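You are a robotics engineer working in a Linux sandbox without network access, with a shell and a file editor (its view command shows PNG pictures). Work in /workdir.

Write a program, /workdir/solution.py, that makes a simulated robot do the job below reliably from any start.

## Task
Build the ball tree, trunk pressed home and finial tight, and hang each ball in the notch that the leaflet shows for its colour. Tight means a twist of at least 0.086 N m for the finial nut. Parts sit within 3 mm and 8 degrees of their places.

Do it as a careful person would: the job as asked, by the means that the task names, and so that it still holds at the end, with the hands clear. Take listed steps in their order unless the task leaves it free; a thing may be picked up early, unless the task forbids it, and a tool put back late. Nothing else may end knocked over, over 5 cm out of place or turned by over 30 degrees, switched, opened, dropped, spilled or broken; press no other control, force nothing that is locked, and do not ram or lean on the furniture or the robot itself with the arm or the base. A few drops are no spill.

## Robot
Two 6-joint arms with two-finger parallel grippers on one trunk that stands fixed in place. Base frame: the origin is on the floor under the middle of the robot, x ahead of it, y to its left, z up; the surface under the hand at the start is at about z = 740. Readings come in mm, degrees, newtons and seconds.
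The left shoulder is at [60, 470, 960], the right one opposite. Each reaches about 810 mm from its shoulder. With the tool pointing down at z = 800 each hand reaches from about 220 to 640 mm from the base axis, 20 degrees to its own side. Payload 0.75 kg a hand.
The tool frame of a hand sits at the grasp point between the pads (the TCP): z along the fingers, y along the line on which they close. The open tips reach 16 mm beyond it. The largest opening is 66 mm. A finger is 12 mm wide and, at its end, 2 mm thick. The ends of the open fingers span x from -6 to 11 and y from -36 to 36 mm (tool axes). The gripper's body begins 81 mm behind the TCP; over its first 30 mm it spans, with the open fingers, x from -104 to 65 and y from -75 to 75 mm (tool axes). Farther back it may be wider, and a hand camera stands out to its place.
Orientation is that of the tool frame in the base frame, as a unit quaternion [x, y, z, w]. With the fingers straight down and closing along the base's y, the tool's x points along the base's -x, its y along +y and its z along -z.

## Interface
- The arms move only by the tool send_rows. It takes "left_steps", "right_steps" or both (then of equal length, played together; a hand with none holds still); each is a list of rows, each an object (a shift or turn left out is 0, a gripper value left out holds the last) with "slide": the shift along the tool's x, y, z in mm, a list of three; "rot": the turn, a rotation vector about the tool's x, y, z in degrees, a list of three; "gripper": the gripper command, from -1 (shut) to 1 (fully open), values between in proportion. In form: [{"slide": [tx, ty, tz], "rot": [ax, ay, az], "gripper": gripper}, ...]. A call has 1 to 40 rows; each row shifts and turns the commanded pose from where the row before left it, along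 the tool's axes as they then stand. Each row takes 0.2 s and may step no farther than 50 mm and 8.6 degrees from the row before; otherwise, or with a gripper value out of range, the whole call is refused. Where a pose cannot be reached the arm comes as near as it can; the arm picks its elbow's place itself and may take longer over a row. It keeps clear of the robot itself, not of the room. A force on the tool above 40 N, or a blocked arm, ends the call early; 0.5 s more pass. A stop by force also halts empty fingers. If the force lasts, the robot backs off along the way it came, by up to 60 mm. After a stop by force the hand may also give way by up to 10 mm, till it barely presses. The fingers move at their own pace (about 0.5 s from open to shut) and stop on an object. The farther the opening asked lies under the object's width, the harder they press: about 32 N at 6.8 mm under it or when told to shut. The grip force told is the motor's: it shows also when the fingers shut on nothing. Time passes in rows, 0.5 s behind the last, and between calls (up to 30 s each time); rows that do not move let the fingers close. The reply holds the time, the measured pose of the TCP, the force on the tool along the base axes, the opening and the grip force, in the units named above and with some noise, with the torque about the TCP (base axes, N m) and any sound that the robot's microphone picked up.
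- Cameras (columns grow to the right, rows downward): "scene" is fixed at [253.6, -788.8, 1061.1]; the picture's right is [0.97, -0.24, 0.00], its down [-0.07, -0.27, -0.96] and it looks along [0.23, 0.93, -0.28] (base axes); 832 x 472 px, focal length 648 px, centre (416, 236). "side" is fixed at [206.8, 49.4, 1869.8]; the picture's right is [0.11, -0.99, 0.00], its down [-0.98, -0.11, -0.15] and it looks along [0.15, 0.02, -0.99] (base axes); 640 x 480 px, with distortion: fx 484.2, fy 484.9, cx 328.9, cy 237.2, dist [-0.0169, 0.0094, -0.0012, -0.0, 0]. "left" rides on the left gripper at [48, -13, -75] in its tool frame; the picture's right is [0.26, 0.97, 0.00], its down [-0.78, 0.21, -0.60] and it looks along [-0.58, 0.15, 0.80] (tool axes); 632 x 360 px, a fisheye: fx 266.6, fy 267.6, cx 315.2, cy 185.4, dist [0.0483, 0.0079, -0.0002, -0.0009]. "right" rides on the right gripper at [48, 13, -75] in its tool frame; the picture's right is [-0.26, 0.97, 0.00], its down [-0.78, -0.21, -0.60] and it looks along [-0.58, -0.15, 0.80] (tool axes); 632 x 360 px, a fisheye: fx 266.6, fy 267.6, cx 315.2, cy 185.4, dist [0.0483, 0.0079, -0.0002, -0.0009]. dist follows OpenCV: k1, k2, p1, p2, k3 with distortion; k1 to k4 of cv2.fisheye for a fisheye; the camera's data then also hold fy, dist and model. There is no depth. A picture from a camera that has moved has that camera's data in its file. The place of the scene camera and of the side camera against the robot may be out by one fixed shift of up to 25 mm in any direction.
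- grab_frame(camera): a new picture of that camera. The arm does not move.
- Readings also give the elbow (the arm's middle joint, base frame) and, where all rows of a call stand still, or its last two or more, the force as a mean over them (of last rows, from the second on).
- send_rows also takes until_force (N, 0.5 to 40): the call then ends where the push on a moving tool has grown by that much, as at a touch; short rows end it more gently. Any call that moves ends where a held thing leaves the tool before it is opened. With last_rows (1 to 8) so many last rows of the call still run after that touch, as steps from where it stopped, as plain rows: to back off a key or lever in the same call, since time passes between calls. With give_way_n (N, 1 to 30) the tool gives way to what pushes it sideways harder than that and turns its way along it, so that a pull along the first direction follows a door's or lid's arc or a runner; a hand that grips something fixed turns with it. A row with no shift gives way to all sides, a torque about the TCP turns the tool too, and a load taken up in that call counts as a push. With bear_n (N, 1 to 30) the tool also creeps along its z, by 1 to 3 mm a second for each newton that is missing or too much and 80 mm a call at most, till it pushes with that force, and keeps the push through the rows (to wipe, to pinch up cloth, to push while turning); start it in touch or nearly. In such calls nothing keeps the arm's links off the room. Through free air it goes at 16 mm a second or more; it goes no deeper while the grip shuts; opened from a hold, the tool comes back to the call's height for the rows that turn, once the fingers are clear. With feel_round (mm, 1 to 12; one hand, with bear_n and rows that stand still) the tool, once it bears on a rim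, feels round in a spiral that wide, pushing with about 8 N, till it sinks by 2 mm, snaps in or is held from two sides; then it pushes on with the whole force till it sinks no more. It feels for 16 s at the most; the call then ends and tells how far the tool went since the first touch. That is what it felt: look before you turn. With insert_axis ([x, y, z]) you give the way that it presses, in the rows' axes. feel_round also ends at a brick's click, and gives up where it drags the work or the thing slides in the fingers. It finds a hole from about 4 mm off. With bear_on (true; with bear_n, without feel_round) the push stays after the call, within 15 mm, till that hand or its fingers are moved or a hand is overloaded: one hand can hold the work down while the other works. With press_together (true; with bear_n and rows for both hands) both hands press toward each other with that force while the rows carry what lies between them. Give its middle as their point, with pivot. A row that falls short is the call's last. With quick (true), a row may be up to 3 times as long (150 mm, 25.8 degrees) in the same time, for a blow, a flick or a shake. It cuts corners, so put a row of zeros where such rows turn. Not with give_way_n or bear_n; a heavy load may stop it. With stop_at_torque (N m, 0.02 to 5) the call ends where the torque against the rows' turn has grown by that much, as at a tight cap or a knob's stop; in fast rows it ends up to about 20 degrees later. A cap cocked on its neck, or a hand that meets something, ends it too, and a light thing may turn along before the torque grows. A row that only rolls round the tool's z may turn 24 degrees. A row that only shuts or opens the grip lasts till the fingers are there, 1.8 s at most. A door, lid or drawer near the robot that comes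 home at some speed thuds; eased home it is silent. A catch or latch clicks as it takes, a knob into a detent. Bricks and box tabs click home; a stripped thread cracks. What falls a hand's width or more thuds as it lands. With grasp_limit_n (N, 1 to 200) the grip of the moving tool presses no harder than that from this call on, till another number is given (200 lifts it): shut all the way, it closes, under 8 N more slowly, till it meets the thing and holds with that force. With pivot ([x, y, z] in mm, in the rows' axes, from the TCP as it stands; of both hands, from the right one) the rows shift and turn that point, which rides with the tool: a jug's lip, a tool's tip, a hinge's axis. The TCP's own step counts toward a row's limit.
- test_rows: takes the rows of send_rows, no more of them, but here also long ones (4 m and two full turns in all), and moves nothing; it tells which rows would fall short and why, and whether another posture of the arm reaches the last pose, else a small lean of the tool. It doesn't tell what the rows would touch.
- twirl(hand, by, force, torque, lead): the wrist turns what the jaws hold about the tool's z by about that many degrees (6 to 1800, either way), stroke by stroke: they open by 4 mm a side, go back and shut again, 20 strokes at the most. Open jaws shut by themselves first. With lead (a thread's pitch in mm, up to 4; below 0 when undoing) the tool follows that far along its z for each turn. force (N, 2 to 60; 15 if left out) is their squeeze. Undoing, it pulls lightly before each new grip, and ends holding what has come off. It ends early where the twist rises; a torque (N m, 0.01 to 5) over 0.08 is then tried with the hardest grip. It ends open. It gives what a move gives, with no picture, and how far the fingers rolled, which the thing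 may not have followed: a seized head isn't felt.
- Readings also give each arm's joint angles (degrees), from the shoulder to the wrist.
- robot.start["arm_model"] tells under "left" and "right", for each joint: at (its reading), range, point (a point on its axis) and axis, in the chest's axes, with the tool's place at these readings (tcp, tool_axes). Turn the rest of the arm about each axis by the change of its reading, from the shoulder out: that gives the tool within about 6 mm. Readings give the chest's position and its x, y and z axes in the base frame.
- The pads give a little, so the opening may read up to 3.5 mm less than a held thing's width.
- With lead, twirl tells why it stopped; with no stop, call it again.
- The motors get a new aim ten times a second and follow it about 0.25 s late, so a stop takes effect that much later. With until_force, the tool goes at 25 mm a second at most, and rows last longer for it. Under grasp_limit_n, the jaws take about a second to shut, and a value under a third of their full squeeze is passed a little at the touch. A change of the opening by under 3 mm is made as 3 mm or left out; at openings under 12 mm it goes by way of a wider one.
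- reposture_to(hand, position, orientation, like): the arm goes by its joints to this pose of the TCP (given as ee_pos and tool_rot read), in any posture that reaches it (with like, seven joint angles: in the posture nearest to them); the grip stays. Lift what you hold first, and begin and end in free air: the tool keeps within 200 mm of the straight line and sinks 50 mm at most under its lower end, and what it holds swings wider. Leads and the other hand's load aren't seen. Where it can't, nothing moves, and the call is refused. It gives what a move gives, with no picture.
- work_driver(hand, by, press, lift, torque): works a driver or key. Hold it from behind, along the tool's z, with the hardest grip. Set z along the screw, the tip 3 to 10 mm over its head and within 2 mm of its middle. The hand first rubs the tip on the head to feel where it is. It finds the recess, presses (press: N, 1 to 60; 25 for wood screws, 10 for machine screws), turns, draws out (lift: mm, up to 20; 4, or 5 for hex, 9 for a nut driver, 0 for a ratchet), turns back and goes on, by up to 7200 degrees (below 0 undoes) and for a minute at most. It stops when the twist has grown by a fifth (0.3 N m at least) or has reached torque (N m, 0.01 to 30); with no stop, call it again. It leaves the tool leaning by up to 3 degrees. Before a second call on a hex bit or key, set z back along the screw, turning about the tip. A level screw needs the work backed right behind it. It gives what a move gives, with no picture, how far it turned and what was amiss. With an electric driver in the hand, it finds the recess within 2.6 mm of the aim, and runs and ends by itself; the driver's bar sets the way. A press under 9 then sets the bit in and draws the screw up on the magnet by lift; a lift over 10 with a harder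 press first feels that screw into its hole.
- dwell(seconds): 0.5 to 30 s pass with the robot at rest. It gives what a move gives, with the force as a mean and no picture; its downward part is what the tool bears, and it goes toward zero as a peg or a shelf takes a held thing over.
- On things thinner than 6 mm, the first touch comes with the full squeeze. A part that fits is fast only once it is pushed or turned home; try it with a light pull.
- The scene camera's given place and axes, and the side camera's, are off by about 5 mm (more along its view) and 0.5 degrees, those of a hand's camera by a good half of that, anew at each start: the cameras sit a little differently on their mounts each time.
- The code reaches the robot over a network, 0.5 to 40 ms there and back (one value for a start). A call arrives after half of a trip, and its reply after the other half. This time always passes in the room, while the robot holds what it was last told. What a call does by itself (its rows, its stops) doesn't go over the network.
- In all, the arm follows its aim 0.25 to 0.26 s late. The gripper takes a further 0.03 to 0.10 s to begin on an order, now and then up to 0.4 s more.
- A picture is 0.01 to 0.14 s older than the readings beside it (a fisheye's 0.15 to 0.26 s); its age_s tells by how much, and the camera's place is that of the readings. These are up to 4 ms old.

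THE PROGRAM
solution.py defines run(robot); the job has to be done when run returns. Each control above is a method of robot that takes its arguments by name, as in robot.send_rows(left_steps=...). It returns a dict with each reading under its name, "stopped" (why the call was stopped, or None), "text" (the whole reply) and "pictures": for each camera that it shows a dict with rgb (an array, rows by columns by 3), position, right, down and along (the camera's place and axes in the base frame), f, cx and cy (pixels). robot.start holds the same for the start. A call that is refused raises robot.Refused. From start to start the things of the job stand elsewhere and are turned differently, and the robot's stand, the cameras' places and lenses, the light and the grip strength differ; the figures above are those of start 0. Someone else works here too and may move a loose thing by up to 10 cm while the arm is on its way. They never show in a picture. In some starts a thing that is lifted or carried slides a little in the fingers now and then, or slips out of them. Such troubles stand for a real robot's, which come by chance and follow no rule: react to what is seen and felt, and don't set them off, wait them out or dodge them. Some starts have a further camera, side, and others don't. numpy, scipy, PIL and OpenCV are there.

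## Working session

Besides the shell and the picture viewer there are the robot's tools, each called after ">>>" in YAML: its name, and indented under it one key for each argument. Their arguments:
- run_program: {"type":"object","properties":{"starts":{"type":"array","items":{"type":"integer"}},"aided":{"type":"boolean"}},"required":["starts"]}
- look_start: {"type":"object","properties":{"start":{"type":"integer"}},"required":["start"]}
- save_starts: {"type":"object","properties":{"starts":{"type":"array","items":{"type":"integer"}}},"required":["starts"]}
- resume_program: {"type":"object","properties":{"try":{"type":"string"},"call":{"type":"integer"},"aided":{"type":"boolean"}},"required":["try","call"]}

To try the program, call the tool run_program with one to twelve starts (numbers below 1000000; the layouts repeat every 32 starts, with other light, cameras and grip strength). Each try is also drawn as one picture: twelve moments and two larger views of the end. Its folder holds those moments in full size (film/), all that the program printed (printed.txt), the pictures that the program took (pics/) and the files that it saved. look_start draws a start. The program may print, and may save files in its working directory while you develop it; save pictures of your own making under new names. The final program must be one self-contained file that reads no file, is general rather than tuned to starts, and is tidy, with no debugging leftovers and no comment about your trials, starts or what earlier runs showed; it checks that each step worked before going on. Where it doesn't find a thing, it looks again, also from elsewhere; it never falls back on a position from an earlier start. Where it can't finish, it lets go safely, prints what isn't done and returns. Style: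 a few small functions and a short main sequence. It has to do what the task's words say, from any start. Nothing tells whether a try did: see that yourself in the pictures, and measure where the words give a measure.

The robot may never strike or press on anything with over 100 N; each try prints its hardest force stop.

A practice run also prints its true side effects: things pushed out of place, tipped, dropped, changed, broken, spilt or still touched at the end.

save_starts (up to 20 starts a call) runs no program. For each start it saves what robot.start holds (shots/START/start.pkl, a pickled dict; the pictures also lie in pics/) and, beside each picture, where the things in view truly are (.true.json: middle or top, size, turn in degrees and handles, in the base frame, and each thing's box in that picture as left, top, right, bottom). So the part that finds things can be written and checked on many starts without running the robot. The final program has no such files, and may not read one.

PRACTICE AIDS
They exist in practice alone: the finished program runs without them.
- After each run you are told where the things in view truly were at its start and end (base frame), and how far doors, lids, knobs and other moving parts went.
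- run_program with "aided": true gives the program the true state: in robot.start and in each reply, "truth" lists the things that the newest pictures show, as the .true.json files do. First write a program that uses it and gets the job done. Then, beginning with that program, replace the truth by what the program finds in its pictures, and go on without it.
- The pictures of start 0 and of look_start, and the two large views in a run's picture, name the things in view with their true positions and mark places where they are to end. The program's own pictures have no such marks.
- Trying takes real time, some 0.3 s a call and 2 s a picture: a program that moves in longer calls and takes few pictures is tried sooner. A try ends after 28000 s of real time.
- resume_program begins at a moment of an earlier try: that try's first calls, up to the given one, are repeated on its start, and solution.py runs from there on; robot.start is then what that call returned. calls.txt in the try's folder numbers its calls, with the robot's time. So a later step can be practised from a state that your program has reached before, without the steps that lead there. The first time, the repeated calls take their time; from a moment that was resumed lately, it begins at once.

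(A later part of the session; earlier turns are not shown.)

>>> run_program:
  starts: [0,10,15,16,19,24,25,26]
  aided: true

```text
start 0: the program ran to its end; ended at 2867 s after 1822 calls; force stops 0; side effects: none; picture: runs/037_start0/film.png
truly, at the start (base frame, mm): tree base middle [445.0, 133.0, 754.0], turned 52.0 degrees; notched arm middle [550.0, 317.0, 747.0], turned -4.0 degrees; green bead middle [358.0, 599.0, 756.0], turned 0.0 degrees; red ball middle [347.0, -317.0, 759.0], turned -9.0 degrees; red ball middle [592.0, -234.0, 782.0], turned 126.0 degrees; cream ball middle [530.0, 30.0, 758.0], turned 6.0 degrees; cream ball middle [318.0, -234.0, 757.0], turned -145.0 degrees; notched arm middle [493.0, 376.0, 747.0], turned 0.0 degrees; green bead middle [443.0, 467.0, 756.0], turned 140.0 degrees; blue ball middle [443.0, -19.0, 782.0], turned -77.0 degrees; blue ball middle [606.0, 5.0, 782.0], turned 157.0 degrees; yellow ball middle [722.0, 119.0, 782.0], turned -9.0 degrees; yellow ball middle [643.0, -120.0, 782.0], turned -139.0 degrees; tree trunk middle [582.0, 536.0, 856.0], turned -104.0 degrees; finial nut middle [337.0, 286.0, 753.0], turned -167.0 degrees; ball board middle [463.0, -112.0, 750.0], turned -92.0 degrees
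truly, at the end (base frame, mm): tree base middle [428.0, 291.0, 754.0], turned 37.0 degrees; notched arm middle [429.0, 291.0, 871.0], turned 35.0 degrees; green bead middle [429.0, 291.0, 940.0], turned -56.0 degrees; red ball middle [485.0, 333.0, 833.0], turned 35.0 degrees; red ball middle [373.0, 251.0, 833.0], turned -144.0 degrees; cream ball middle [528.0, 361.0, 833.0], turned -145.0 degrees; cream ball middle [330.0, 221.0, 833.0], turned -144.0 degrees; notched arm middle [429.0, 291.0, 917.0], turned -55.0 degrees; green bead middle [429.0, 291.0, 894.0], turned 125.0 degrees; blue ball middle [467.0, 233.0, 879.0], turned -57.0 degrees; blue ball middle [390.0, 350.0, 879.0], turned 125.0 degrees; yellow ball middle [499.0, 192.0, 879.0], turned 121.0 degrees; yellow ball middle [360.0, 391.0, 879.0], turned -57.0 degrees; tree trunk middle [428.0, 291.0, 858.0], turned -144.0 degrees; finial nut middle [428.0, 291.0, 973.0], turned 172.0 degrees; trunk block middle [582.0, 536.0, 753.0], turned -104.0 degrees
Trouble: the bead is not where it was.
Trouble: the blue ball is not where it was.
The tree is built and all balls hang.

start 10: the program ran to its end; ended at 2276 s after 1482 calls; force stops 0; side effects: none; picture: runs/037_start10/film.png
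truly, at the start (base frame, mm): tree base middle [548.0, 292.0, 754.0], turned 74.0 degrees; notched arm middle [293.0, 435.0, 747.0], turned 5.0 degrees; green bead middle [225.0, 332.0, 756.0], turned 140.0 degrees; red ball middle [367.0, 129.0, 756.0], turned 94.0 degrees; red ball middle [498.0, 102.0, 782.0], turned 42.0 degrees; cream ball middle [305.0, 270.0, 782.0], turned -174.0 degrees; cream ball middle [404.0, 221.0, 782.0], turned 55.0 degrees; notched arm middle [431.0, 533.0, 747.0], turned -1.0 degrees; green bead middle [419.0, 303.0, 756.0], turned -166.0 degrees; blue ball middle [508.0, 11.0, 782.0], turned -79.0 degrees; blue ball middle [286.0, 115.0, 782.0], turned -94.0 degrees; yellow ball middle [365.0, -141.0, 782.0], turned -167.0 degrees; yellow ball middle [233.0, 236.0, 782.0], turned -136.0 degrees; tree trunk middle [412.0, 655.0, 856.0], turned -62.0 degrees; finial nut middle [290.0, 667.0, 753.0], turned 12.0 degrees; ball board middle [320.0, -10.0, 750.0], turned -90.0 degrees
truly, at the end (base frame, mm): tree base middle [476.0, 477.0, 754.0], turned 62.0 degrees; notched arm middle [476.0, 477.0, 917.0], turned -30.0 degrees; green bead middle [476.0, 477.0, 940.0], turned -120.0 degrees; red ball middle [444.0, 416.0, 833.0], turned -119.0 degrees; red ball middle [512.0, 536.0, 833.0], turned 60.0 degrees; cream ball middle [536.0, 582.0, 833.0], turned -120.0 degrees; cream ball middle [417.0, 370.0, 833.0], turned 59.0 degrees; notched arm middle [476.0, 477.0, 871.0], turned -120.0 degrees; green bead middle [476.0, 477.0, 894.0], turned 150.0 degrees; blue ball middle [536.0, 443.0, 879.0], turned -31.0 degrees; blue ball middle [417.0, 513.0, 879.0], turned -31.0 degrees; yellow ball middle [582.0, 416.0, 879.0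], turned -30.0 degrees; yellow ball middle [370.0, 539.0, 879.0], turned -30.0 degrees; tree trunk middle [476.0, 477.0, 858.0], turned -119.0 degrees; finial nut middle [476.0, 477.0, 973.0], turned -84.0 degrees; trunk block middle [412.0, 655.0, 753.0], turned -61.0 degrees
The tree is built and all balls hang.

start 15: the program ran to its end; ended at 2854 s after 1829 calls; force stops 0; side effects: none; picture: runs/037_start15/film.png
truly, at the start (base frame, mm): tree base middle [323.0, 207.0, 754.0], turned -119.0 degrees; notched arm middle [469.0, 376.0, 747.0], turned 178.0 degrees; green bead middle [376.0, 586.0, 756.0], turned -54.0 degrees; red ball middle [540.0, 212.0, 782.0], turned 169.0 degrees; red ball middle [460.0, 133.0, 782.0], turned -94.0 degrees; cream ball middle [373.0, 88.0, 757.0], turned 51.0 degrees; cream ball middle [305.0, -186.0, 782.0], turned -81.0 degrees; notched arm middle [389.0, 465.0, 747.0], turned -5.0 degrees; green bead middle [287.0, 587.0, 756.0], turned 160.0 degrees; blue ball middle [260.0, 65.0, 782.0], turned -47.0 degrees; blue ball middle [455.0, -174.0, 782.0], turned -12.0 degrees; yellow ball middle [471.0, 218.0, 782.0], turned 20.0 degrees; yellow ball middle [633.0, 132.0, 782.0], turned -98.0 degrees; tree trunk middle [512.0, 584.0, 856.0], turned -70.0 degrees; finial nut middle [252.0, 367.0, 753.0], turned 85.0 degrees; ball board middle [358.0, -51.0, 750.0], turned -88.0 degrees
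truly, at the end (base frame, mm): tree base middle [387.0, 402.0, 754.0], turned -126.0 degrees; notched arm middle [386.0, 402.0, 871.0], turned -125.0 degrees; green bead middle [386.0, 402.0, 894.0], turned -37.0 degrees; red ball middle [348.0, 345.0, 833.0], turned -126.0 degrees; red ball middle [426.0, 461.0, 833.0], turned 52.0 degrees; cream ball middle [457.0, 500.0, 833.0], turned 55.0 degrees; cream ball middle [315.0, 303.0, 833.0], turned 55.0 degrees; notched arm middle [386.0, 402.0, 917.0], turned -37.0 degrees; green bead middle [387.0, 402.0, 940.0], turned 143.0 degrees; blue ball middle [442.0, 362.0, 879.0], turned -37.0 degrees; blue ball middle [330.0, 444.0, 879.0], turned 143.0 degrees; yellow ball middle [483.0, 330.0, 879.0], turned -37.0 degrees; yellow ball middle [289.0, 476.0, 879.0], turned -38.0 degrees; tree trunk middle [387.0, 402.0, 858.0], turned -126.0 degrees; finial nut middle [387.0, 402.0, 973.0], turned 88.0 degrees; trunk block middle [511.0, 584.0, 753.0], turned -70.0 degrees
Trouble: the left hand was stopped.
The tree is built and all balls hang.

start 16: the program ran to its end; ended at 2953 s after 1859 calls; force stops 0; side effects: none; picture: runs/037_start16/film.png
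truly, at the start (base frame, mm): tree base middle [556.0, 222.0, 754.0], turned 108.0 degrees; notched arm middle [448.0, 356.0, 747.0], turned 174.0 degrees; green bead middle [249.0, 202.0, 756.0], turned 178.0 degrees; red ball middle [255.0, 141.0, 782.0], turned -173.0 degrees; red ball middle [420.0, 48.0, 782.0], turned 45.0 degrees; cream ball middle [365.0, 241.0, 782.0], turned -90.0 degrees; cream ball middle [421.0, -183.0, 782.0], turned -80.0 degrees; notched arm middle [448.0, 472.0, 747.0], turned 1.0 degrees; green bead middle [342.0, 611.0, 756.0], turned -143.0 degrees; blue ball middle [332.0, -26.0, 790.0], turned -61.0 degrees; blue ball middle [551.0, -99.0, 782.0], turned 29.0 degrees; yellow ball middle [555.0, 49.0, 759.0], turned 132.0 degrees; yellow ball middle [308.0, -209.0, 782.0], turned -130.0 degrees; tree trunk middle [494.0, 591.0, 856.0], turned -78.0 degrees; finial nut middle [357.0, 528.0, 753.0], turned -102.0 degrees; ball board middle [370.0, -60.0, 750.0], turned -90.0 degrees
truly, at the end (base frame, mm): tree base middle [466.0, 448.0, 754.0], turned 145.0 degrees; notched arm middle [466.0, 448.0, 871.0], turned -123.0 degrees; green bead middle [466.0, 448.0, 894.0], turned -126.0 degrees; red ball middle [504.0, 505.0, 833.0], turned -122.0 degrees; red ball middle [428.0, 390.0, 833.0], turned -127.0 degrees; cream ball middle [532.0, 549.0, 833.0], turned -123.0 degrees; cream ball middle [399.0, 345.0, 833.0], turned 54.0 degrees; notched arm middle [466.0, 448.0, 917.0], turned -34.0 degrees; green bead middle [466.0, 448.0, 940.0], turned -125.0 degrees; blue ball middle [408.0, 488.0, 879.0], turned -34.0 degrees; blue ball middle [523.0, 408.0, 879.0], turned -34.0 degrees; yellow ball middle [365.0, 516.0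, 879.0], turned -34.0 degrees; yellow ball middle [566.0, 379.0, 879.0], turned -35.0 degrees; tree trunk middle [466.0, 448.0, 858.0], turned 146.0 degrees; finial nut middle [466.0, 448.0, 973.0], turned -140.0 degrees; trunk block middle [492.0, 590.0, 753.0], turned -78.0 degrees
Trouble: the finial is not where it was.
The tree is built and all balls hang.

start 19: the program ran to its end; ended at 2964 s after 1888 calls; force stops 1, the hardest at 40 N; side effects: none; picture: runs/037_start19/film.png
truly, at the start (base frame, mm): tree base middle [612.0, 205.0, 754.0], turned -172.0 degrees; notched arm middle [391.0, 349.0, 747.0], turned 177.0 degrees; green bead middle [317.0, 526.0, 756.0], turned -157.0 degrees; red ball middle [332.0, 57.0, 782.0], turned -161.0 degrees; red ball middle [340.0, -291.0, 782.0], turned 80.0 degrees; cream ball middle [594.0, -133.0, 782.0], turned 67.0 degrees; cream ball middle [424.0, 131.0, 782.0], turned 132.0 degrees; notched arm middle [416.0, 424.0, 747.0], turned 2.0 degrees; green bead middle [423.0, 618.0, 756.0], turned -118.0 degrees; blue ball middle [484.0, 217.0, 782.0], turned 145.0 degrees; blue ball middle [497.0, -227.0, 782.0], turned -159.0 degrees; yellow ball middle [593.0, 58.0, 782.0], turned -102.0 degrees; yellow ball middle [564.0, -259.0, 782.0], turned 90.0 degrees; tree trunk middle [495.0, 515.0, 856.0], turned -90.0 degrees; finial nut middle [687.0, 412.0, 753.0], turned -104.0 degrees; ball board middle [420.0, -110.0, 750.0], turned -90.0 degrees
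truly, at the end (base frame, mm): tree base middle [482.0, 385.0, 754.0], turned -133.0 degrees; notched arm middle [481.0, 385.0, 871.0], turned 45.0 degrees; green bead middle [481.0, 384.0, 894.0], turned -44.0 degrees; red ball middle [529.0, 434.0, 833.0], turned -134.0 degrees; red ball middle [432.0, 334.0, 833.0], turned 48.0 degrees; cream ball middle [395.0, 299.0, 833.0], turned 45.0 degrees; cream ball middle [566.0, 470.0, 833.0], turned -134.0 degrees; notched arm middle [481.0, 385.0, 917.0], turned 135.0 degrees; green bead middle [481.0, 385.0, 940.0], turned -135.0 degrees; blue ball middle [432.0, 434.0, 879.0], turned 135.0 degrees; blue ball middle [529.0, 335.0, 879.0], turned -45.0 degrees; yellow ball middle [396.0, 470.0, 879.0], turned 134.0 degrees; yellow ball middle [567.0, 300.0, 879.0], turned 136.0 degrees; tree trunk middle [482.0, 385.0, 858.0], turned -134.0 degrees; finial nut middle [482.0, 385.0, 973.0], turned -96.0 degrees; trunk block middle [494.0, 516.0, 753.0], turned -90.0 degrees
Trouble: the left hand was stopped.
Trouble: the left hand was stopped.
The tree is built and all balls hang.

start 24: the program ran to its end; ended at 2744 s after 1699 calls; force stops 0; side effects: none; picture: runs/037_start24/film.png
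truly, at the start (base frame, mm): tree base middle [374.0, 138.0, 754.0], turned -83.0 degrees; notched arm middle [439.0, 259.0, 747.0], turned 2.0 degrees; green bead middle [307.0, 429.0, 756.0], turned -68.0 degrees; red ball middle [289.0, -86.0, 782.0], turned -21.0 degrees; red ball middle [641.0, -15.0, 782.0], turned 58.0 degrees; cream ball middle [536.0, 106.0, 782.0], turned 31.0 degrees; cream ball middle [397.0, -5.0, 782.0], turned 58.0 degrees; notched arm middle [469.0, 314.0, 747.0], turned -1.0 degrees; green bead middle [431.0, 455.0, 756.0], turned 56.0 degrees; blue ball middle [424.0, -361.0, 757.0], turned -102.0 degrees; blue ball middle [387.0, -110.0, 782.0], turned 21.0 degrees; yellow ball middle [317.0, -4.0, 782.0], turned -131.0 degrees; yellow ball middle [457.0, -88.0, 782.0], turned -7.0 degrees; tree trunk middle [544.0, 407.0, 856.0], turned -79.0 degrees; finial nut middle [433.0, 542.0, 753.0], turned -171.0 degrees; ball board middle [457.0, -221.0, 750.0], turned -89.0 degrees
truly, at the end (base frame, mm): tree base middle [407.0, 304.0, 754.0], turned -61.0 degrees; notched arm middle [406.0, 304.0, 871.0], turned 28.0 degrees; green bead middle [406.0, 304.0, 894.0], turned -62.0 degrees; red ball middle [345.0, 269.0, 833.0], turned 29.0 degrees; red ball middle [470.0, 338.0, 833.0], turned -149.0 degrees; cream ball middle [300.0, 246.0, 833.0], turned 24.0 degrees; cream ball middle [514.0, 361.0, 833.0], turned 28.0 degrees; notched arm middle [406.0, 304.0, 917.0], turned -63.0 degrees; green bead middle [406.0, 304.0, 940.0], turned 27.0 degrees; blue ball middle [439.0, 242.0, 879.0], turned -63.0 degrees; blue ball middle [373.0, 365.0, 879.0], turned -62.0 degrees; yellow ball middle [462.0, 198.0, 879.0], turned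 -62.0 degrees; yellow ball middle [352.0, 413.0, 879.0], turned -62.0 degrees; tree trunk middle [407.0, 304.0, 858.0], turned -62.0 degrees; finial nut middle [407.0, 304.0, 973.0], turned 64.0 degrees; trunk block middle [544.0, 407.0, 753.0], turned -79.0 degrees
Trouble: the fingers missed the red ball.
Trouble: the fingers missed the red ball.
Trouble: the right hand fell short.
Trouble: the arm is not where it was.
The tree is built and all balls hang.

start 25: the program ran to its end; ended at 2522 s after 1595 calls; force stops 0; side effects: none; picture: runs/037_start25/film.png
truly, at the start (base frame, mm): tree base middle [405.0, 110.0, 754.0], turned -45.0 degrees; notched arm middle [538.0, 272.0, 747.0], turned -179.0 degrees; green bead middle [339.0, 259.0, 756.0], turned 109.0 degrees; red ball middle [546.0, -14.0, 782.0], turned 4.0 degrees; red ball middle [408.0, -310.0, 782.0], turned 58.0 degrees; cream ball middle [439.0, -24.0, 757.0], turned -62.0 degrees; cream ball middle [350.0, -33.0, 782.0], turned -79.0 degrees; notched arm middle [640.0, 455.0, 747.0], turned -81.0 degrees; green bead middle [333.0, 349.0, 756.0], turned 125.0 degrees; blue ball middle [257.0, 114.0, 782.0], turned 158.0 degrees; blue ball middle [262.0, -22.0, 782.0], turned 117.0 degrees; yellow ball middle [484.0, -303.0, 782.0], turned -22.0 degrees; yellow ball middle [296.0, -298.0, 782.0], turned -27.0 degrees; tree trunk middle [444.0, 475.0, 856.0], turned -86.0 degrees; finial nut middle [265.0, 418.0, 753.0], turned 167.0 degrees; ball board middle [370.0, -160.0, 750.0], turned -90.0 degrees
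truly, at the end (base frame, mm): tree base middle [436.0, 331.0, 754.0], turned 42.0 degrees; notched arm middle [435.0, 331.0, 871.0], turned -140.0 degrees; green bead middle [436.0, 330.0, 894.0], turned 130.0 degrees; red ball middle [383.0, 284.0, 833.0], turned 44.0 degrees; red ball middle [489.0, 377.0, 833.0], turned -139.0 degrees; cream ball middle [528.0, 408.0, 833.0], turned -139.0 degrees; cream ball middle [343.0, 252.0, 833.0], turned -140.0 degrees; notched arm middle [436.0, 330.0, 917.0], turned -50.0 degrees; green bead middle [436.0, 330.0, 940.0], turned 130.0 degrees; blue ball middle [390.0, 385.0, 879.0], turned 130.0 degrees; blue ball middle [480.0, 278.0, 879.0], turned -49.0 degrees; yellow ball middle [514.0, 236.0, 879.0], turned -49.0 degrees; yellow ball middle [358.0, 423.0, 879.0], turned 130.0 degrees; tree trunk middle [436.0, 331.0, 858.0], turned -49.0 degrees; finial nut middle [436.0, 331.0, 973.0], turned 123.0 degrees; trunk block middle [442.0, 475.0, 753.0], turned -86.0 degrees
The tree is built and all balls hang.

start 26: the program ran to its end; ended at 2500 s after 1607 calls; force stops 0; side effects: none; picture: runs/037_start26/film.png
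truly, at the start (base frame, mm): tree base middle [402.0, 259.0, 754.0], turned 180.0 degrees; notched arm middle [471.0, 375.0, 747.0], turned -7.0 degrees; green bead middle [336.0, 488.0, 756.0], turned 37.0 degrees; red ball middle [535.0, 155.0, 782.0], turned -23.0 degrees; red ball middle [553.0, 38.0, 782.0], turned -112.0 degrees; cream ball middle [359.0, 125.0, 782.0], turned -88.0 degrees; cream ball middle [395.0, -209.0, 782.0], turned -119.0 degrees; notched arm middle [651.0, 553.0, 747.0], turned -63.0 degrees; green bead middle [287.0, 637.0, 756.0], turned -137.0 degrees; blue ball middle [451.0, -192.0, 759.0], turned 1.0 degrees; blue ball middle [399.0, 47.0, 782.0], turned -75.0 degrees; yellow ball middle [257.0, 64.0, 782.0], turned 153.0 degrees; yellow ball middle [280.0, -234.0, 782.0], turned -103.0 degrees; tree trunk middle [439.0, 523.0, 856.0], turned -91.0 degrees; finial nut middle [265.0, 506.0, 753.0], turned 12.0 degrees; ball board middle [370.0, -60.0, 750.0], turned -90.0 degrees
truly, at the end (base frame, mm): tree base middle [467.0, 374.0, 754.0], turned -140.0 degrees; notched arm middle [467.0, 373.0, 871.0], turned 41.0 degrees; green bead middle [467.0, 374.0, 894.0], turned 41.0 degrees; red ball middle [414.0, 326.0, 833.0], turned 40.0 degrees; red ball middle [518.0, 420.0, 833.0], turned -139.0 degrees; cream ball middle [559.0, 452.0, 833.0], turned -138.0 degrees; cream ball middle [376.0, 292.0, 833.0], turned 42.0 degrees; notched arm middle [467.0, 373.0, 917.0], turned -50.0 degrees; green bead middle [467.0, 373.0, 940.0], turned 130.0 degrees; blue ball middle [512.0, 321.0, 879.0], turned 132.0 degrees; blue ball middle [423.0, 429.0, 879.0], turned -49.0 degrees; yellow ball middle [546.0, 282.0, 879.0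], turned -50.0 degrees; yellow ball middle [388.0, 465.0, 879.0], turned -49.0 degrees; tree trunk middle [467.0, 374.0, 858.0], turned -49.0 degrees; finial nut middle [467.0, 374.0, 973.0], turned -155.0 degrees; trunk block middle [439.0, 523.0, 753.0], turned -91.0 degrees
Trouble: the left hand cannot reach there.
Trouble: the left hand fell short.
The tree is built and all balls hang.
```

```bash
cd /workdir; ls; ls runs | tail -30; df -h /workdir | tail -1; wc -l src/*.py; for s in 15 19 24 26; do echo "=== $s"; grep -B4 ">> Trouble" runs/037_start$s/out.txt | cut -c1-220; done
```

```text
dev
old
pics
runs
shots
solution.py
src
start0
truth0.json
v
031_start4
031_start9
032_start18
032_start27
032_start4
032_start9
034_start0
034_start1
034_start13
034_start17
034_start2
034_start23
034_start3
034_start5
035_start0
035_start10
035_start12
035_start14
035_start17
035_start3
035_start4
035_start9
037_start0
037_start10
037_start15
037_start16
037_start19
037_start24
037_start25
037_start26
/dev/vda        252G  5.9G   76G   8% /
  161 src/10_geometry.py
   72 src/20_camera.py
  156 src/30_outlines.py
   64 src/32_fit.py
  146 src/35_things.py
  258 src/40_hand.py
   36 src/45_calibrate.py
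  148 src/50_search.py
  110 src/55_scene.py
  289 src/60_plan.py
  177 src/70_look.py
  262 src/80_moves.py
  180 src/90_job.py
 2059 total
=== 15
[491 742s]  PICK base left HALF_TREE_GRIPS cost27 lean0>0 to table [480. 430. 768.] x55 z(0>0)
[494 757s]    sight base 0.57/0.9 0.73/0.9 [ 0.3 -0.3 -1. ] 0.4deg 
[500 764s]    creep [ 0.  -0.1 -0.3] n5 [ 0.1 -0.4  2.5] 
[502 767s] STOP stopped in row 5 (left hand): the held thing left the tool; the commanded pose is now the measured one [0.3, 0.5, -2.3] [-0.2, 0.7, 0.0]
[502 767s] >> Trouble: the left hand was stopped.
=== 19
[98 222s]    load 0.42 max0.58/16 [2.5 1.4 1.2] 3.3deg w30.2 true+1+1+1 y-102 t3
[98 222s]   picked true+1+1+1 y-102 t3
[98 222s]  PUT yellow ball left RING_GRIPS cost49 lean37>38 to table [330. 160. 809.] x-60 z(0>0)
[99 228s] STOP stopped in row 17 (left hand): the held thing left the tool; the commanded pose is now the measured one [0.8, 1.0, -0.3] [0.7, -0.1, -0.2]
[99 228s] >> Trouble: the left hand was stopped.
--
[334 612s]    load 0.69 max0.69/16 [-2.8 -1.9  2.1] 1.7deg w8.8 true+1+2-1 y-172 t1
[334 612s]   picked true+1+2-1 y-172 t1
[334 612s]  PUT base left BARE_TREE_GRIPS cost233 lean30>31 to table [585. 265. 768.] x20 z(0>0)
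[335 615s] STOP stopped in row 7 (left hand): the force on the tool passed its limit at 40 N (the readings are from after the stop); the commanded pose is now the measured one [-9.8, 6.5, -1.7] [-1.5, -0.1, -0.3]
[335 615s] >> Trouble: the left hand was stopped.
=== 24
[84 199s]   examined red ball true-4+12+2 y58 t0
[84 199s]  PICK red ball right RING_GRIPS cost177 lean41>38 to board [ 358.7 -195.5  821.2] x-45 z(-45>2)
[88 212s]    sight red ball 0.63/1.0 0.64/1.0 [-0.2  0.4 -1.3] 1.8deg 
[96 221s]    creep [-4.9 -2.2 -7.3] n7 [10.7  7.8 -1.7] 
[101 228s] >> Trouble: the fingers missed the red ball.
--
[109 245s]   examined red ball true+11+4-12 y26 t101
[109 245s]  PICK red ball right RING_GRIPS cost150 lean41>9 to board [ 358.7 -195.5  821.2] x-60 z(-45>2)
[112 253s]    sight red ball 0.45/1.0 0.44/1.0 [ 1.2  0.2 -0.6] 0.6deg 
[119 261s]    creep [-0.  -0.  -0.6] n6 [-8.9 -5.7  1.6] 
[120 264s] >> Trouble: the fingers missed the red ball.
--
[986 1499s]    share 0.84
[986 1499s]   examined red ball true-3+11+3 y26 t101
[986 1499s]  PICK red ball right SPHERE_GRIPS cost157 lean55>55 to table [ 509.3 -463.4  747.9] x-65 z(-143>105)
[990 1511s]    sight red ball 0.74/0.9 0.73/0.9 [-0.6 -1.6  2.8] 4.6deg 
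[998 1520s] >> Trouble: the right hand fell short.
--
[1113 1717s]    load 0.58 max0.77/2 [ 0.4  0.2 -0.6] 0.8deg w29.6 true-10+5+6 y29 t5
[1116 1719s]    load 0.63 max0.99/2 [ 0.4 -0.  -0.5] 0.7deg w29.6 true-11+5+6 y29 t4
[1119 1721s]    load 0.66 max0.93/2 [-0.2  0.   0.2] 0.4deg w29.6 true-9+5+6 y29 t4
[1119 1721s]    sight arm 0.25/0.0 0.00/0.0 0.00/0.0 0.26/0.1 0.00/0.0 [-0.3  0.1 -1.3] 0.2deg FAILED
[1119 1721s] >> Trouble: the arm is not where it was.
=== 26
[396 625s]    locate arm 0.93 [653.  553.8 751.7] x117 z(-142>1)
[396 625s]   examined arm true-2-1-5 y-63 t0
[396 625s]  PICK arm left HUB_GRIPS cost29 lean1>1 to base [402.1 238.  918.2] x-68 z(-162>1)
[399 631s]    sight arm 0.96/0.8 0.96/0.8 [-0.9  0.3 -1.7] 2.6deg 
[399 631s] >> Trouble: the left hand cannot reach there.
--
[1462 2230s]    share 0.79
[1462 2230s]   examined yellow ball true-1+4+1 y-103 t0
[1462 2230s]  PICK yellow ball left RING_GRIPS cost107 lean58>39 to arm [389.2 465.9 906.3] x130 z(-51>21)
[1467 2248s]    sight yellow ball 0.72/1.0 0.73/1.0 [ 0.5  1.3 -1.7] 4.3deg 
[1469 2251s] >> Trouble: the left hand fell short.
```

```bash
cd /workdir; python dev/hung.py 037; cat dev/tail.py; cat dev/mk.sh
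```

```text
0 -0,+2,+0 y+0(-2) t4(3) | -1,-2,+0 y-2(+0) t2(1) | -1,+1,+0 y+0(+0) t1(1) | -1,+1,+0 y-4(-1) t5(4) | -1,-1,+0 y+1(+3) t0(1) | +1,+2,+0 y+0(+0) t4(4) | -1,-1,+0 y+1(-3) t0(0) | -1,+1,+0 y-2(+0) t3(2)
10 -1,+2,+0 y+0(-2) t5(5) | -1,+1,+0 y-1(-3) t2(2) | +0,+2,+0 y-1(+0) t2(3) | +1,+1,+0 y+0(+1) t1(1) | -1,+3,+0 y+1(+4) t4(4) | -1,+2,+0 y-1(+0) t5(4) | -1,-1,+0 y+0(+0) t0(0) | +0,+0,+0 y+0(+0) t1(1)
15 -2,+2,-0 y-1(-2) t4(3) | -0,-0,+0 y+0(-3) t0(0) | -1,+2,-0 y+0(+0) t5(4) | -1,+1,+0 y+0(+1) t1(1) | +1,-1,-0 y-3(-4) t4(2) | -1,+2,+0 y+0(+2) t1(0) | -0,-1,-0 y+0(+0) t2(2) | +0,+1,+0 y-1(-4) t2(0)
16 -1,-0,+0 y-4(-2) t1(1) | -0,-1,+0 y+0(+2) t1(1) | +1,-0,+0 y-3(-3) t0(0) | -0,-0,+0 y+0(+3) t1(3) | -1,+1,+0 y+1(+1) t0(0) | +0,+1,+0 y+0(-3) t2(1) | -1,+0,+0 y+0(-1) t1(0) | -1,-1,+0 y-1(+0) t1(1)
19 -1,+1,+0 y+1(+0) t1(0) | -1,+0,+0 y+0(+1) t1(0) | -0,+0,+0 y+0(-1) t3(3) | -1,-1,+0 y+1(+2) t1(1) | +1,-1,+0 y+3(+1) t1(1) | -1,+1,+0 y+0(+0) t3(2) | -2,-0,+0 y+1(+0) t1(0) | -2,+0,+0 y-1(-1) t2(1)
24 +2,-0,+0 y+3(+3) t1(1) | -1,-2,+0 y+1(+0) t5(3) | -1,-1,+0 y-4(-4) t1(1) | -2,+2,+0 y+1(+4) t1(2) | +0,-2,+0 y+1(+1) t4(5) | +0,+1,+0 y+0(+0) t0(0) | +0,-0,+0 y+0(+0) t5(5) | -0,+1,+0 y+1(+0) t5(5)
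25 +0,+3,+0 y+4(+1) t4(3) | +2,+0,+0 y+0(-3) t2(2) | -1,+1,+0 y+1(+0) t2(1) | +0,-1,+0 y+1(+0) t2(2) | +1,-1,+0 y+1(+2) t1(2) | -2,+0,+0 y+1(+0) t1(1) | -1,+1,+0 y+0(+0) t1(1) | -1,+0,+0 y+0(+0) t0(0)
26 +1,-1,+0 y-1(-3) t0(0) | -1,+1,+0 y+2(+0) t1(1) | -0,-1,+0 y+1(-1) t2(1) | -2,+2,+0 y+0(-2) t3(3) | -1,+2,+0 y+0(-1) t5(4) | +1,+2,+0 y+1(+1) t4(4) | -1,-1,+0 y+1(+0) t4(4) | -1,-1,+0 y+1(+0) t5(4)


# ================================================================ practice harness
import os, pickle, time, traceback
np.set_printoptions(suppress=True, precision=1, linewidth=200)
class Logged:
    def __init__(s, robot):
        s._r = robot; s.start = robot.start; s.Refused = robot.Refused; s._f = open('log.pk', 'wb'); s.n = 0; s._w('start', {}, robot.start)
        s.truth = robot.start.get('truth'); s.out = open('out.txt', 'w'); s.t = 0; s.scene = None; s.cpu = time.process_time()
    def _w(s, name, k, r):
        r = dict(r); r['pictures'] = {c: dict(p, rgb=cv2.imencode('.png', p['rgb'])[1]) for c, p in r['pictures'].items()}
        pickle.dump((name, k, r), s._f); s._f.flush()
    def note(s, **k): pickle.dump(('note', k, {}), s._f); s._f.flush()
    def say(s, *a): _print('[%d %ds]' % (s.n, s.t), *a, file=s.out, flush=True)
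    def __getattr__(s, name):
        def call(**k):
            if name == 'grab_frame' and s.scene: s.note(state=_state(s.scene))
            r = getattr(s._r, name)(**k); s.n += 1; s._w(name, k, r); s.truth = r.get('truth') or s.truth; s.t = r.get('time', s.t)
            if r.get('stopped'): s.say('STOP', r['stopped'], r['left_contact_force'], r['right_contact_force'])
            for key in r:
                if 'sound' in key or 'heard' in key: s.say('SOUND', r[key])
            return r
        return call
_print = print
_LIMIT = 8
_RESUME = _EXPERIMENT = None
def print(*a):
    _R.say('>>', *a); _print(*a); _R.troubles = _R.__dict__.get('troubles', 0) + 1
    if _R.troubles >= _LIMIT and a[0].startswith('Trouble'): raise _Enough()
class _Enough(Exception): pass
def _state(sc):
    ix = lambda h: None if h is None else h.side if isinstance(h, Hand) else sc.things.index(h)
    seat = lambda t: t.seat and (ix(t.seat[0].holder), t.seat[0].sites[t.seat[1]], t.seat[0].entry, t.seat[0].lead)
    return dict(things=[(t.kind.name, ix(t.holder), t.local.copy(), t.rest.copy()) for t in sc.things], seats=[seat(t) for t in sc.things], stale=sc.stale,
                order=[[ix(p) for p in t.parts] for t in sc.things],
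                hands=[dict(errors=h.errors.copy(), tones=h.table_tones, sent=h.sent, bias=h.bias, snapped=h.snapped, parked=h.parked, grips=[k for k, v in globals().items() if v is h.grips and v is not None and k.isupper()]) for h in sc.hands])
def _show(p): return '%s x%.0f z(%.0f>%.0f)' % (at(p), heading(axis(p, 0)), heading(axis(p, 2)), angle(axis(p, 2), Z))
def _true(t):
    word = {'arm': 'notched', 'trunk': 'tree trunk'}.get(t.kind.name, t.kind.name)
    c = placed(t.pose, Z * {'base': -14, 'trunk': 90, 'finial': 3.5, 'board': -10, 'block': -13}.get(t.kind.name, -27 if t.kind in BALL_KINDS else 0))
    L = [u for u in _R.truth or [] if word in u['name']]
    if not L: return ''
    u = min(L, key=lambda u: norm(u['centre'] - c)); return 'true%+.0f%+.0f%+.0f y%d t%d' % (*(u['centre'] - c), u['yaw'], u['tilt'])
def _name(v): return next(k for k, w in globals().items() if w is v and k.isupper())
_fits = []
_fit_init = Fit.__init__
def _fi(self, *a, **k): _fit_init(self, *a, **k); _fits.append(self); del _fits[:-200]
Fit.__init__ = _fi
def _wrap(name, after=None, before=None):
    f = globals()[name]
    def g(*a, **k):
        pre = before(*a, **k) if before else None
        r = f(*a, **k)
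        if after: after(r, pre, *a, **k)
        return r
    globals()[name] = g
def _delta(a, b): return '%s %.1fdeg' % (at(b) - at(a), norm(turn_vector(inverse(a) @ b)))
def _pre_load(view, hand): _fits.clear(); return hand.load.local
_wrap('refit_load', lambda r, pre, view, hand: _R.say('   load', '%.2f max%.2f/%d' % (_fits[0].score, max(f.score for f in _fits), len(_fits)), _delta(pre, hand.load.local), 'w%.1f' % hand.width, _true(hand.load)), _pre_load)
def _pre_sight(views, t): _fits.clear(); return t.pose
_wrap('sight', lambda r, pre, views, t: _R.say('   sight', t.kind.name, ' '.join('%.2f/%.1f' % (f.match, f.seen) for f in _fits[:1] + _fits[1 + 7 * sum(p.kind is ARM for p in t.root.parts):]), _delta(pre, t.pose), '' if r else 'FAILED'), _pre_sight)
_wrap('fit_on_entry', lambda r, pre, views, t: _R.say('   entry %.2f' % r.score, placed(inverse(t.seat[0].site(t.seat[1])), at(r.pose))))
_wrap('locate', lambda r, pre, kind, views, *a: _R.scene and _R.say('   locate', kind.name, '%.2f' % r.score, _show(r.pose)))
_wrap('examine', lambda r, pre, sc, t: _R.say('  examined', t.kind.name, _true(t)))
def _lean(p): return angle(axis(p, 2), -Z)
def _plan(sc, t, p):
    end = p.places.site(p.site) @ p.turn
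    return '%s %s %s cost%.0f lean%.0f>%.0f to %s %s' % (t.kind.name, p.hand.side, _name(p.grips), p.cost, _lean(t.pose @ p.grip), _lean(end @ p.grip), p.places.holder.kind.name if p.places.holder else 'table', _show(end))
_wrap('pick', lambda r, pre, sc, t, p: _R.say('  picked', _true(t)), lambda sc, t, p: _R.say(' PICK', _plan(sc, t, p)))
_wrap('put', None, lambda sc, t, p: _R.say(' PUT', _plan(sc, t, p)))
_creep = Hand.creep
def _sk(self, start, goal, pace, point=0 * Z):
    n = _R.n; r = _creep(self, start, goal, pace, point); _R.say('   creep', placed(self.pose, point) - goal, 'n%d' % (_R.n - n), self.force, 'STUCK' if r > .7 else ''); return r
Hand.creep = _sk
_wrap('goes_in', lambda r, pre, p, t: r or _R.say('   CAUGHT', _true(t), _true(_R.scene.trunk)))
def _aim(r, pre, sc, t, p): _R.say('   aimed %.2f/%d' % (_fits[-1].score, _fits[-1].good.sum()), lead_points(p)[1] - pre[0], 'yaw%.1f' % turn_vector(_fits[-1].pose @ inverse(pre[1]))[2], _yaws(sc))
def _yaws(sc):
    o = []
    for a in [sc.trunk] + [a for a in sc.base.parts if a.kind is ARM]:
        T = [t for t in _R.truth or [] if ('notched' if a.kind is ARM else 'trunk') in t['name'] and (a.kind is TRUNK or abs(t['centre'][2] - at(a.pose)[2]) < 10)]
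        o.append('%+.0f' % ((heading(axis(a.pose, 0)) - T[0]['yaw'] + 45) % 90 - 45) if T else '-')
    return 'dy ' + ' '.join(o)
_wrap('aim', _aim, lambda sc, t, p: (lead_points(p)[1], p.places.holder.pose))
_wrap('believed', lambda r, pre, v, t, f: t.kind in BALL_KINDS and _R.say('   share %.2f' % colour_share(v, t.kind, placed(f.pose, t.kind.middle))))
_wrap('find_again', lambda r, pre, v, t, a: _R.say('   found' if r else '   NOT FOUND', t.kind.name, _delta(pre, t.pose), _true(t)), lambda v, t, a: t.pose)
_wrap('move_aside', lambda r, pre, sc, o: r and _R.say('MOVED ASIDE'))
_wrap('look_again', None, lambda sc: _R.say('LOOK AGAIN'))
_wrap('screw_stroke', lambda r, pre, h, n, tw: _R.say('   twists', len(tw), ' '.join('%d' % (100 * x) for x in tw[pre:]), h.force, _true(n)), lambda h, n, tw: len(tw))
for _n in ('bring', 'press_home', 'move_tree', 'tighten', 'put_back', 'stand_down'):
    _wrap(_n, None, lambda sc, *a, _n=_n: _R.say(_n.upper(), a[0].kind.name if a and isinstance(a[0], Thing) else '', 'cpu%d' % (time.process_time() - _R.cpu)))
_places = []
_places_init = Places.__init__
def _pi(self, *a, **k):
    _places_init(self, *a, **k)
    if self.keeps: _places.append(self)
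Places.__init__ = _pi
_KINDS = {k.name: k for k in [BASE, BOARD, BLOCK, TRUNK] + PARTS}
def _restore(sc, st, goals=()):
    T = sc.things; H = {h.side: h for h in sc.hands}; sc.stale = st.get('stale', False); sc.troubled = False
    if not T: T += [Thing(_KINDS[k], loc) for k, _, loc, _ in st['things']]
    for x in T + sc.hands: x.parts = []
    for i, (t, (_, ho, loc, rest)) in enumerate(zip(T, st['things'])):
        t.holder = None if ho is None else H[ho] if isinstance(ho, str) else T[ho]; t.local, t.rest, t.seat = loc, rest, None
        if t.holder: t.holder.parts.append(t)
        s = st.get('seats', [None] * len(T))[i]
        if s:
            same = [g for g in list(goals) + _places[::-1] if g.holder is T[s[0]] and np.allclose(g.sites[0], s[1])]
            t.seat = (same[0] if same else Places(T[s[0]], s[1], np.eye(4), s[2], [], lead=s[3])), 0
    for h, d in zip(sc.hands, st['hands']):
        h.errors, h.table_tones, h.grips = d['errors'], d['tones'], globals().get(d['grips'][0]) if d['grips'] else None
        h.sent, h.bias, h.snapped, h.parked = d.get('sent', d.get('command')), d.get('bias', np.eye(4)), d.get('snapped', False), d['parked']
    sc.base, sc.board, sc.block, sc.trunk = [[t for t in T if t.kind is k][0] for k in (BASE, BOARD, BLOCK, TRUNK)]
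def _notes():
    out = []; n = 0
    with open('/workdir/runs/%03d_start%d/log.pk' % _RESUME[:2], 'rb') as f:
        while True:
            try: name, k, r = pickle.load(f)
            except Exception: return out
            if name == 'note': n = k.get('offset', n); out.append(dict(k, n=n))
            elif name != 'start': n += 1
_top = dict(k=0, depth=0, notes=[], until=-1)
def _toplevel(name):
    f = globals()[name]
    def g(sc, *a, **kw):
        if _top['depth']: return f(sc, *a, **kw)
        _top['k'] += 1; k = _top['k']; goals = [x for x in a if isinstance(x, Places)]
        if k < _top['until']:
            st = next(n for n in _top['notes'] if n.get('end') == k); _restore(sc, st['state'], goals); _R.note(end=k, state=st['state']); return st.get('result')
        if k == _top['until']: _restore(sc, _top['check'], goals)
        _top['depth'] += 1
        try: r = f(sc, *a, **kw)
        finally: _top['depth'] -= 1
        _R.note(end=k, state=_state(sc), result=r if isinstance(r, bool) else None); return r
    globals()[name] = g
_persist = persist
def persist(sc, step, *a, **k):
    def logged(): _R.note(check=_top['k'], state=_state(sc)); return step()
    return _persist(sc, logged, *a, **k)
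for _n in ('bring', 'move_tree', 'persist'): _toplevel(_n)
_scene_init = Scene.__init__
def _si(self, hands):
    if _RESUME:
        N = _top['notes'] = _notes(); first = next(n for n in N if 'top' in n); self.hands, self.things, self.top, self.walls = hands, [], first['top'], first['walls']
        _restore(self, first['state']); _R.n = _RESUME[2]; _R.note(offset=_R.n)
        last = [n for n in N if 'state' in n and n['n'] <= _R.n and ('check' in n or _EXPERIMENT)][-1]
        if _EXPERIMENT: _R.scene = self; _R.note(top=self.top, walls=self.walls); _restore(self, last['state']); _EXPERIMENT(self); raise _Enough()
        assert last['n'] == _R.n, last['n']
        _top['until'], _top['check'] = last['check'], last['state']
    else: _scene_init(self, hands)
    _R.scene = self; _R.note(top=self.top, walls=self.walls, state=_state(self))
    _R.say('SCENE', *[h.errors for h in hands])
Scene.__init__ = _si
_run = run
def run(robot):
    global _R
    _R = Logged(robot)
    try: _run(_R)
    except _Enough: pass
    except Exception: _R.say('CRASH', traceback.format_exc()[-900:]); raise
    finally: _R.say('END cpu%d' % (time.process_time() - _R.cpu))
#!/bin/bash
# mk.sh [final | RUN START CALL [experiment file]]
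cd /workdir; cat src/*.py > solution.py; [ "$1" = final ] || cat dev/tail.py >> solution.py
[ -n "$3" ] && echo "_RESUME = ($1, $2, $3)" >> solution.py
[ -n "$4" ] && cat $4 >> solution.py
python3 -c "import solution" && wc -l solution.py
```

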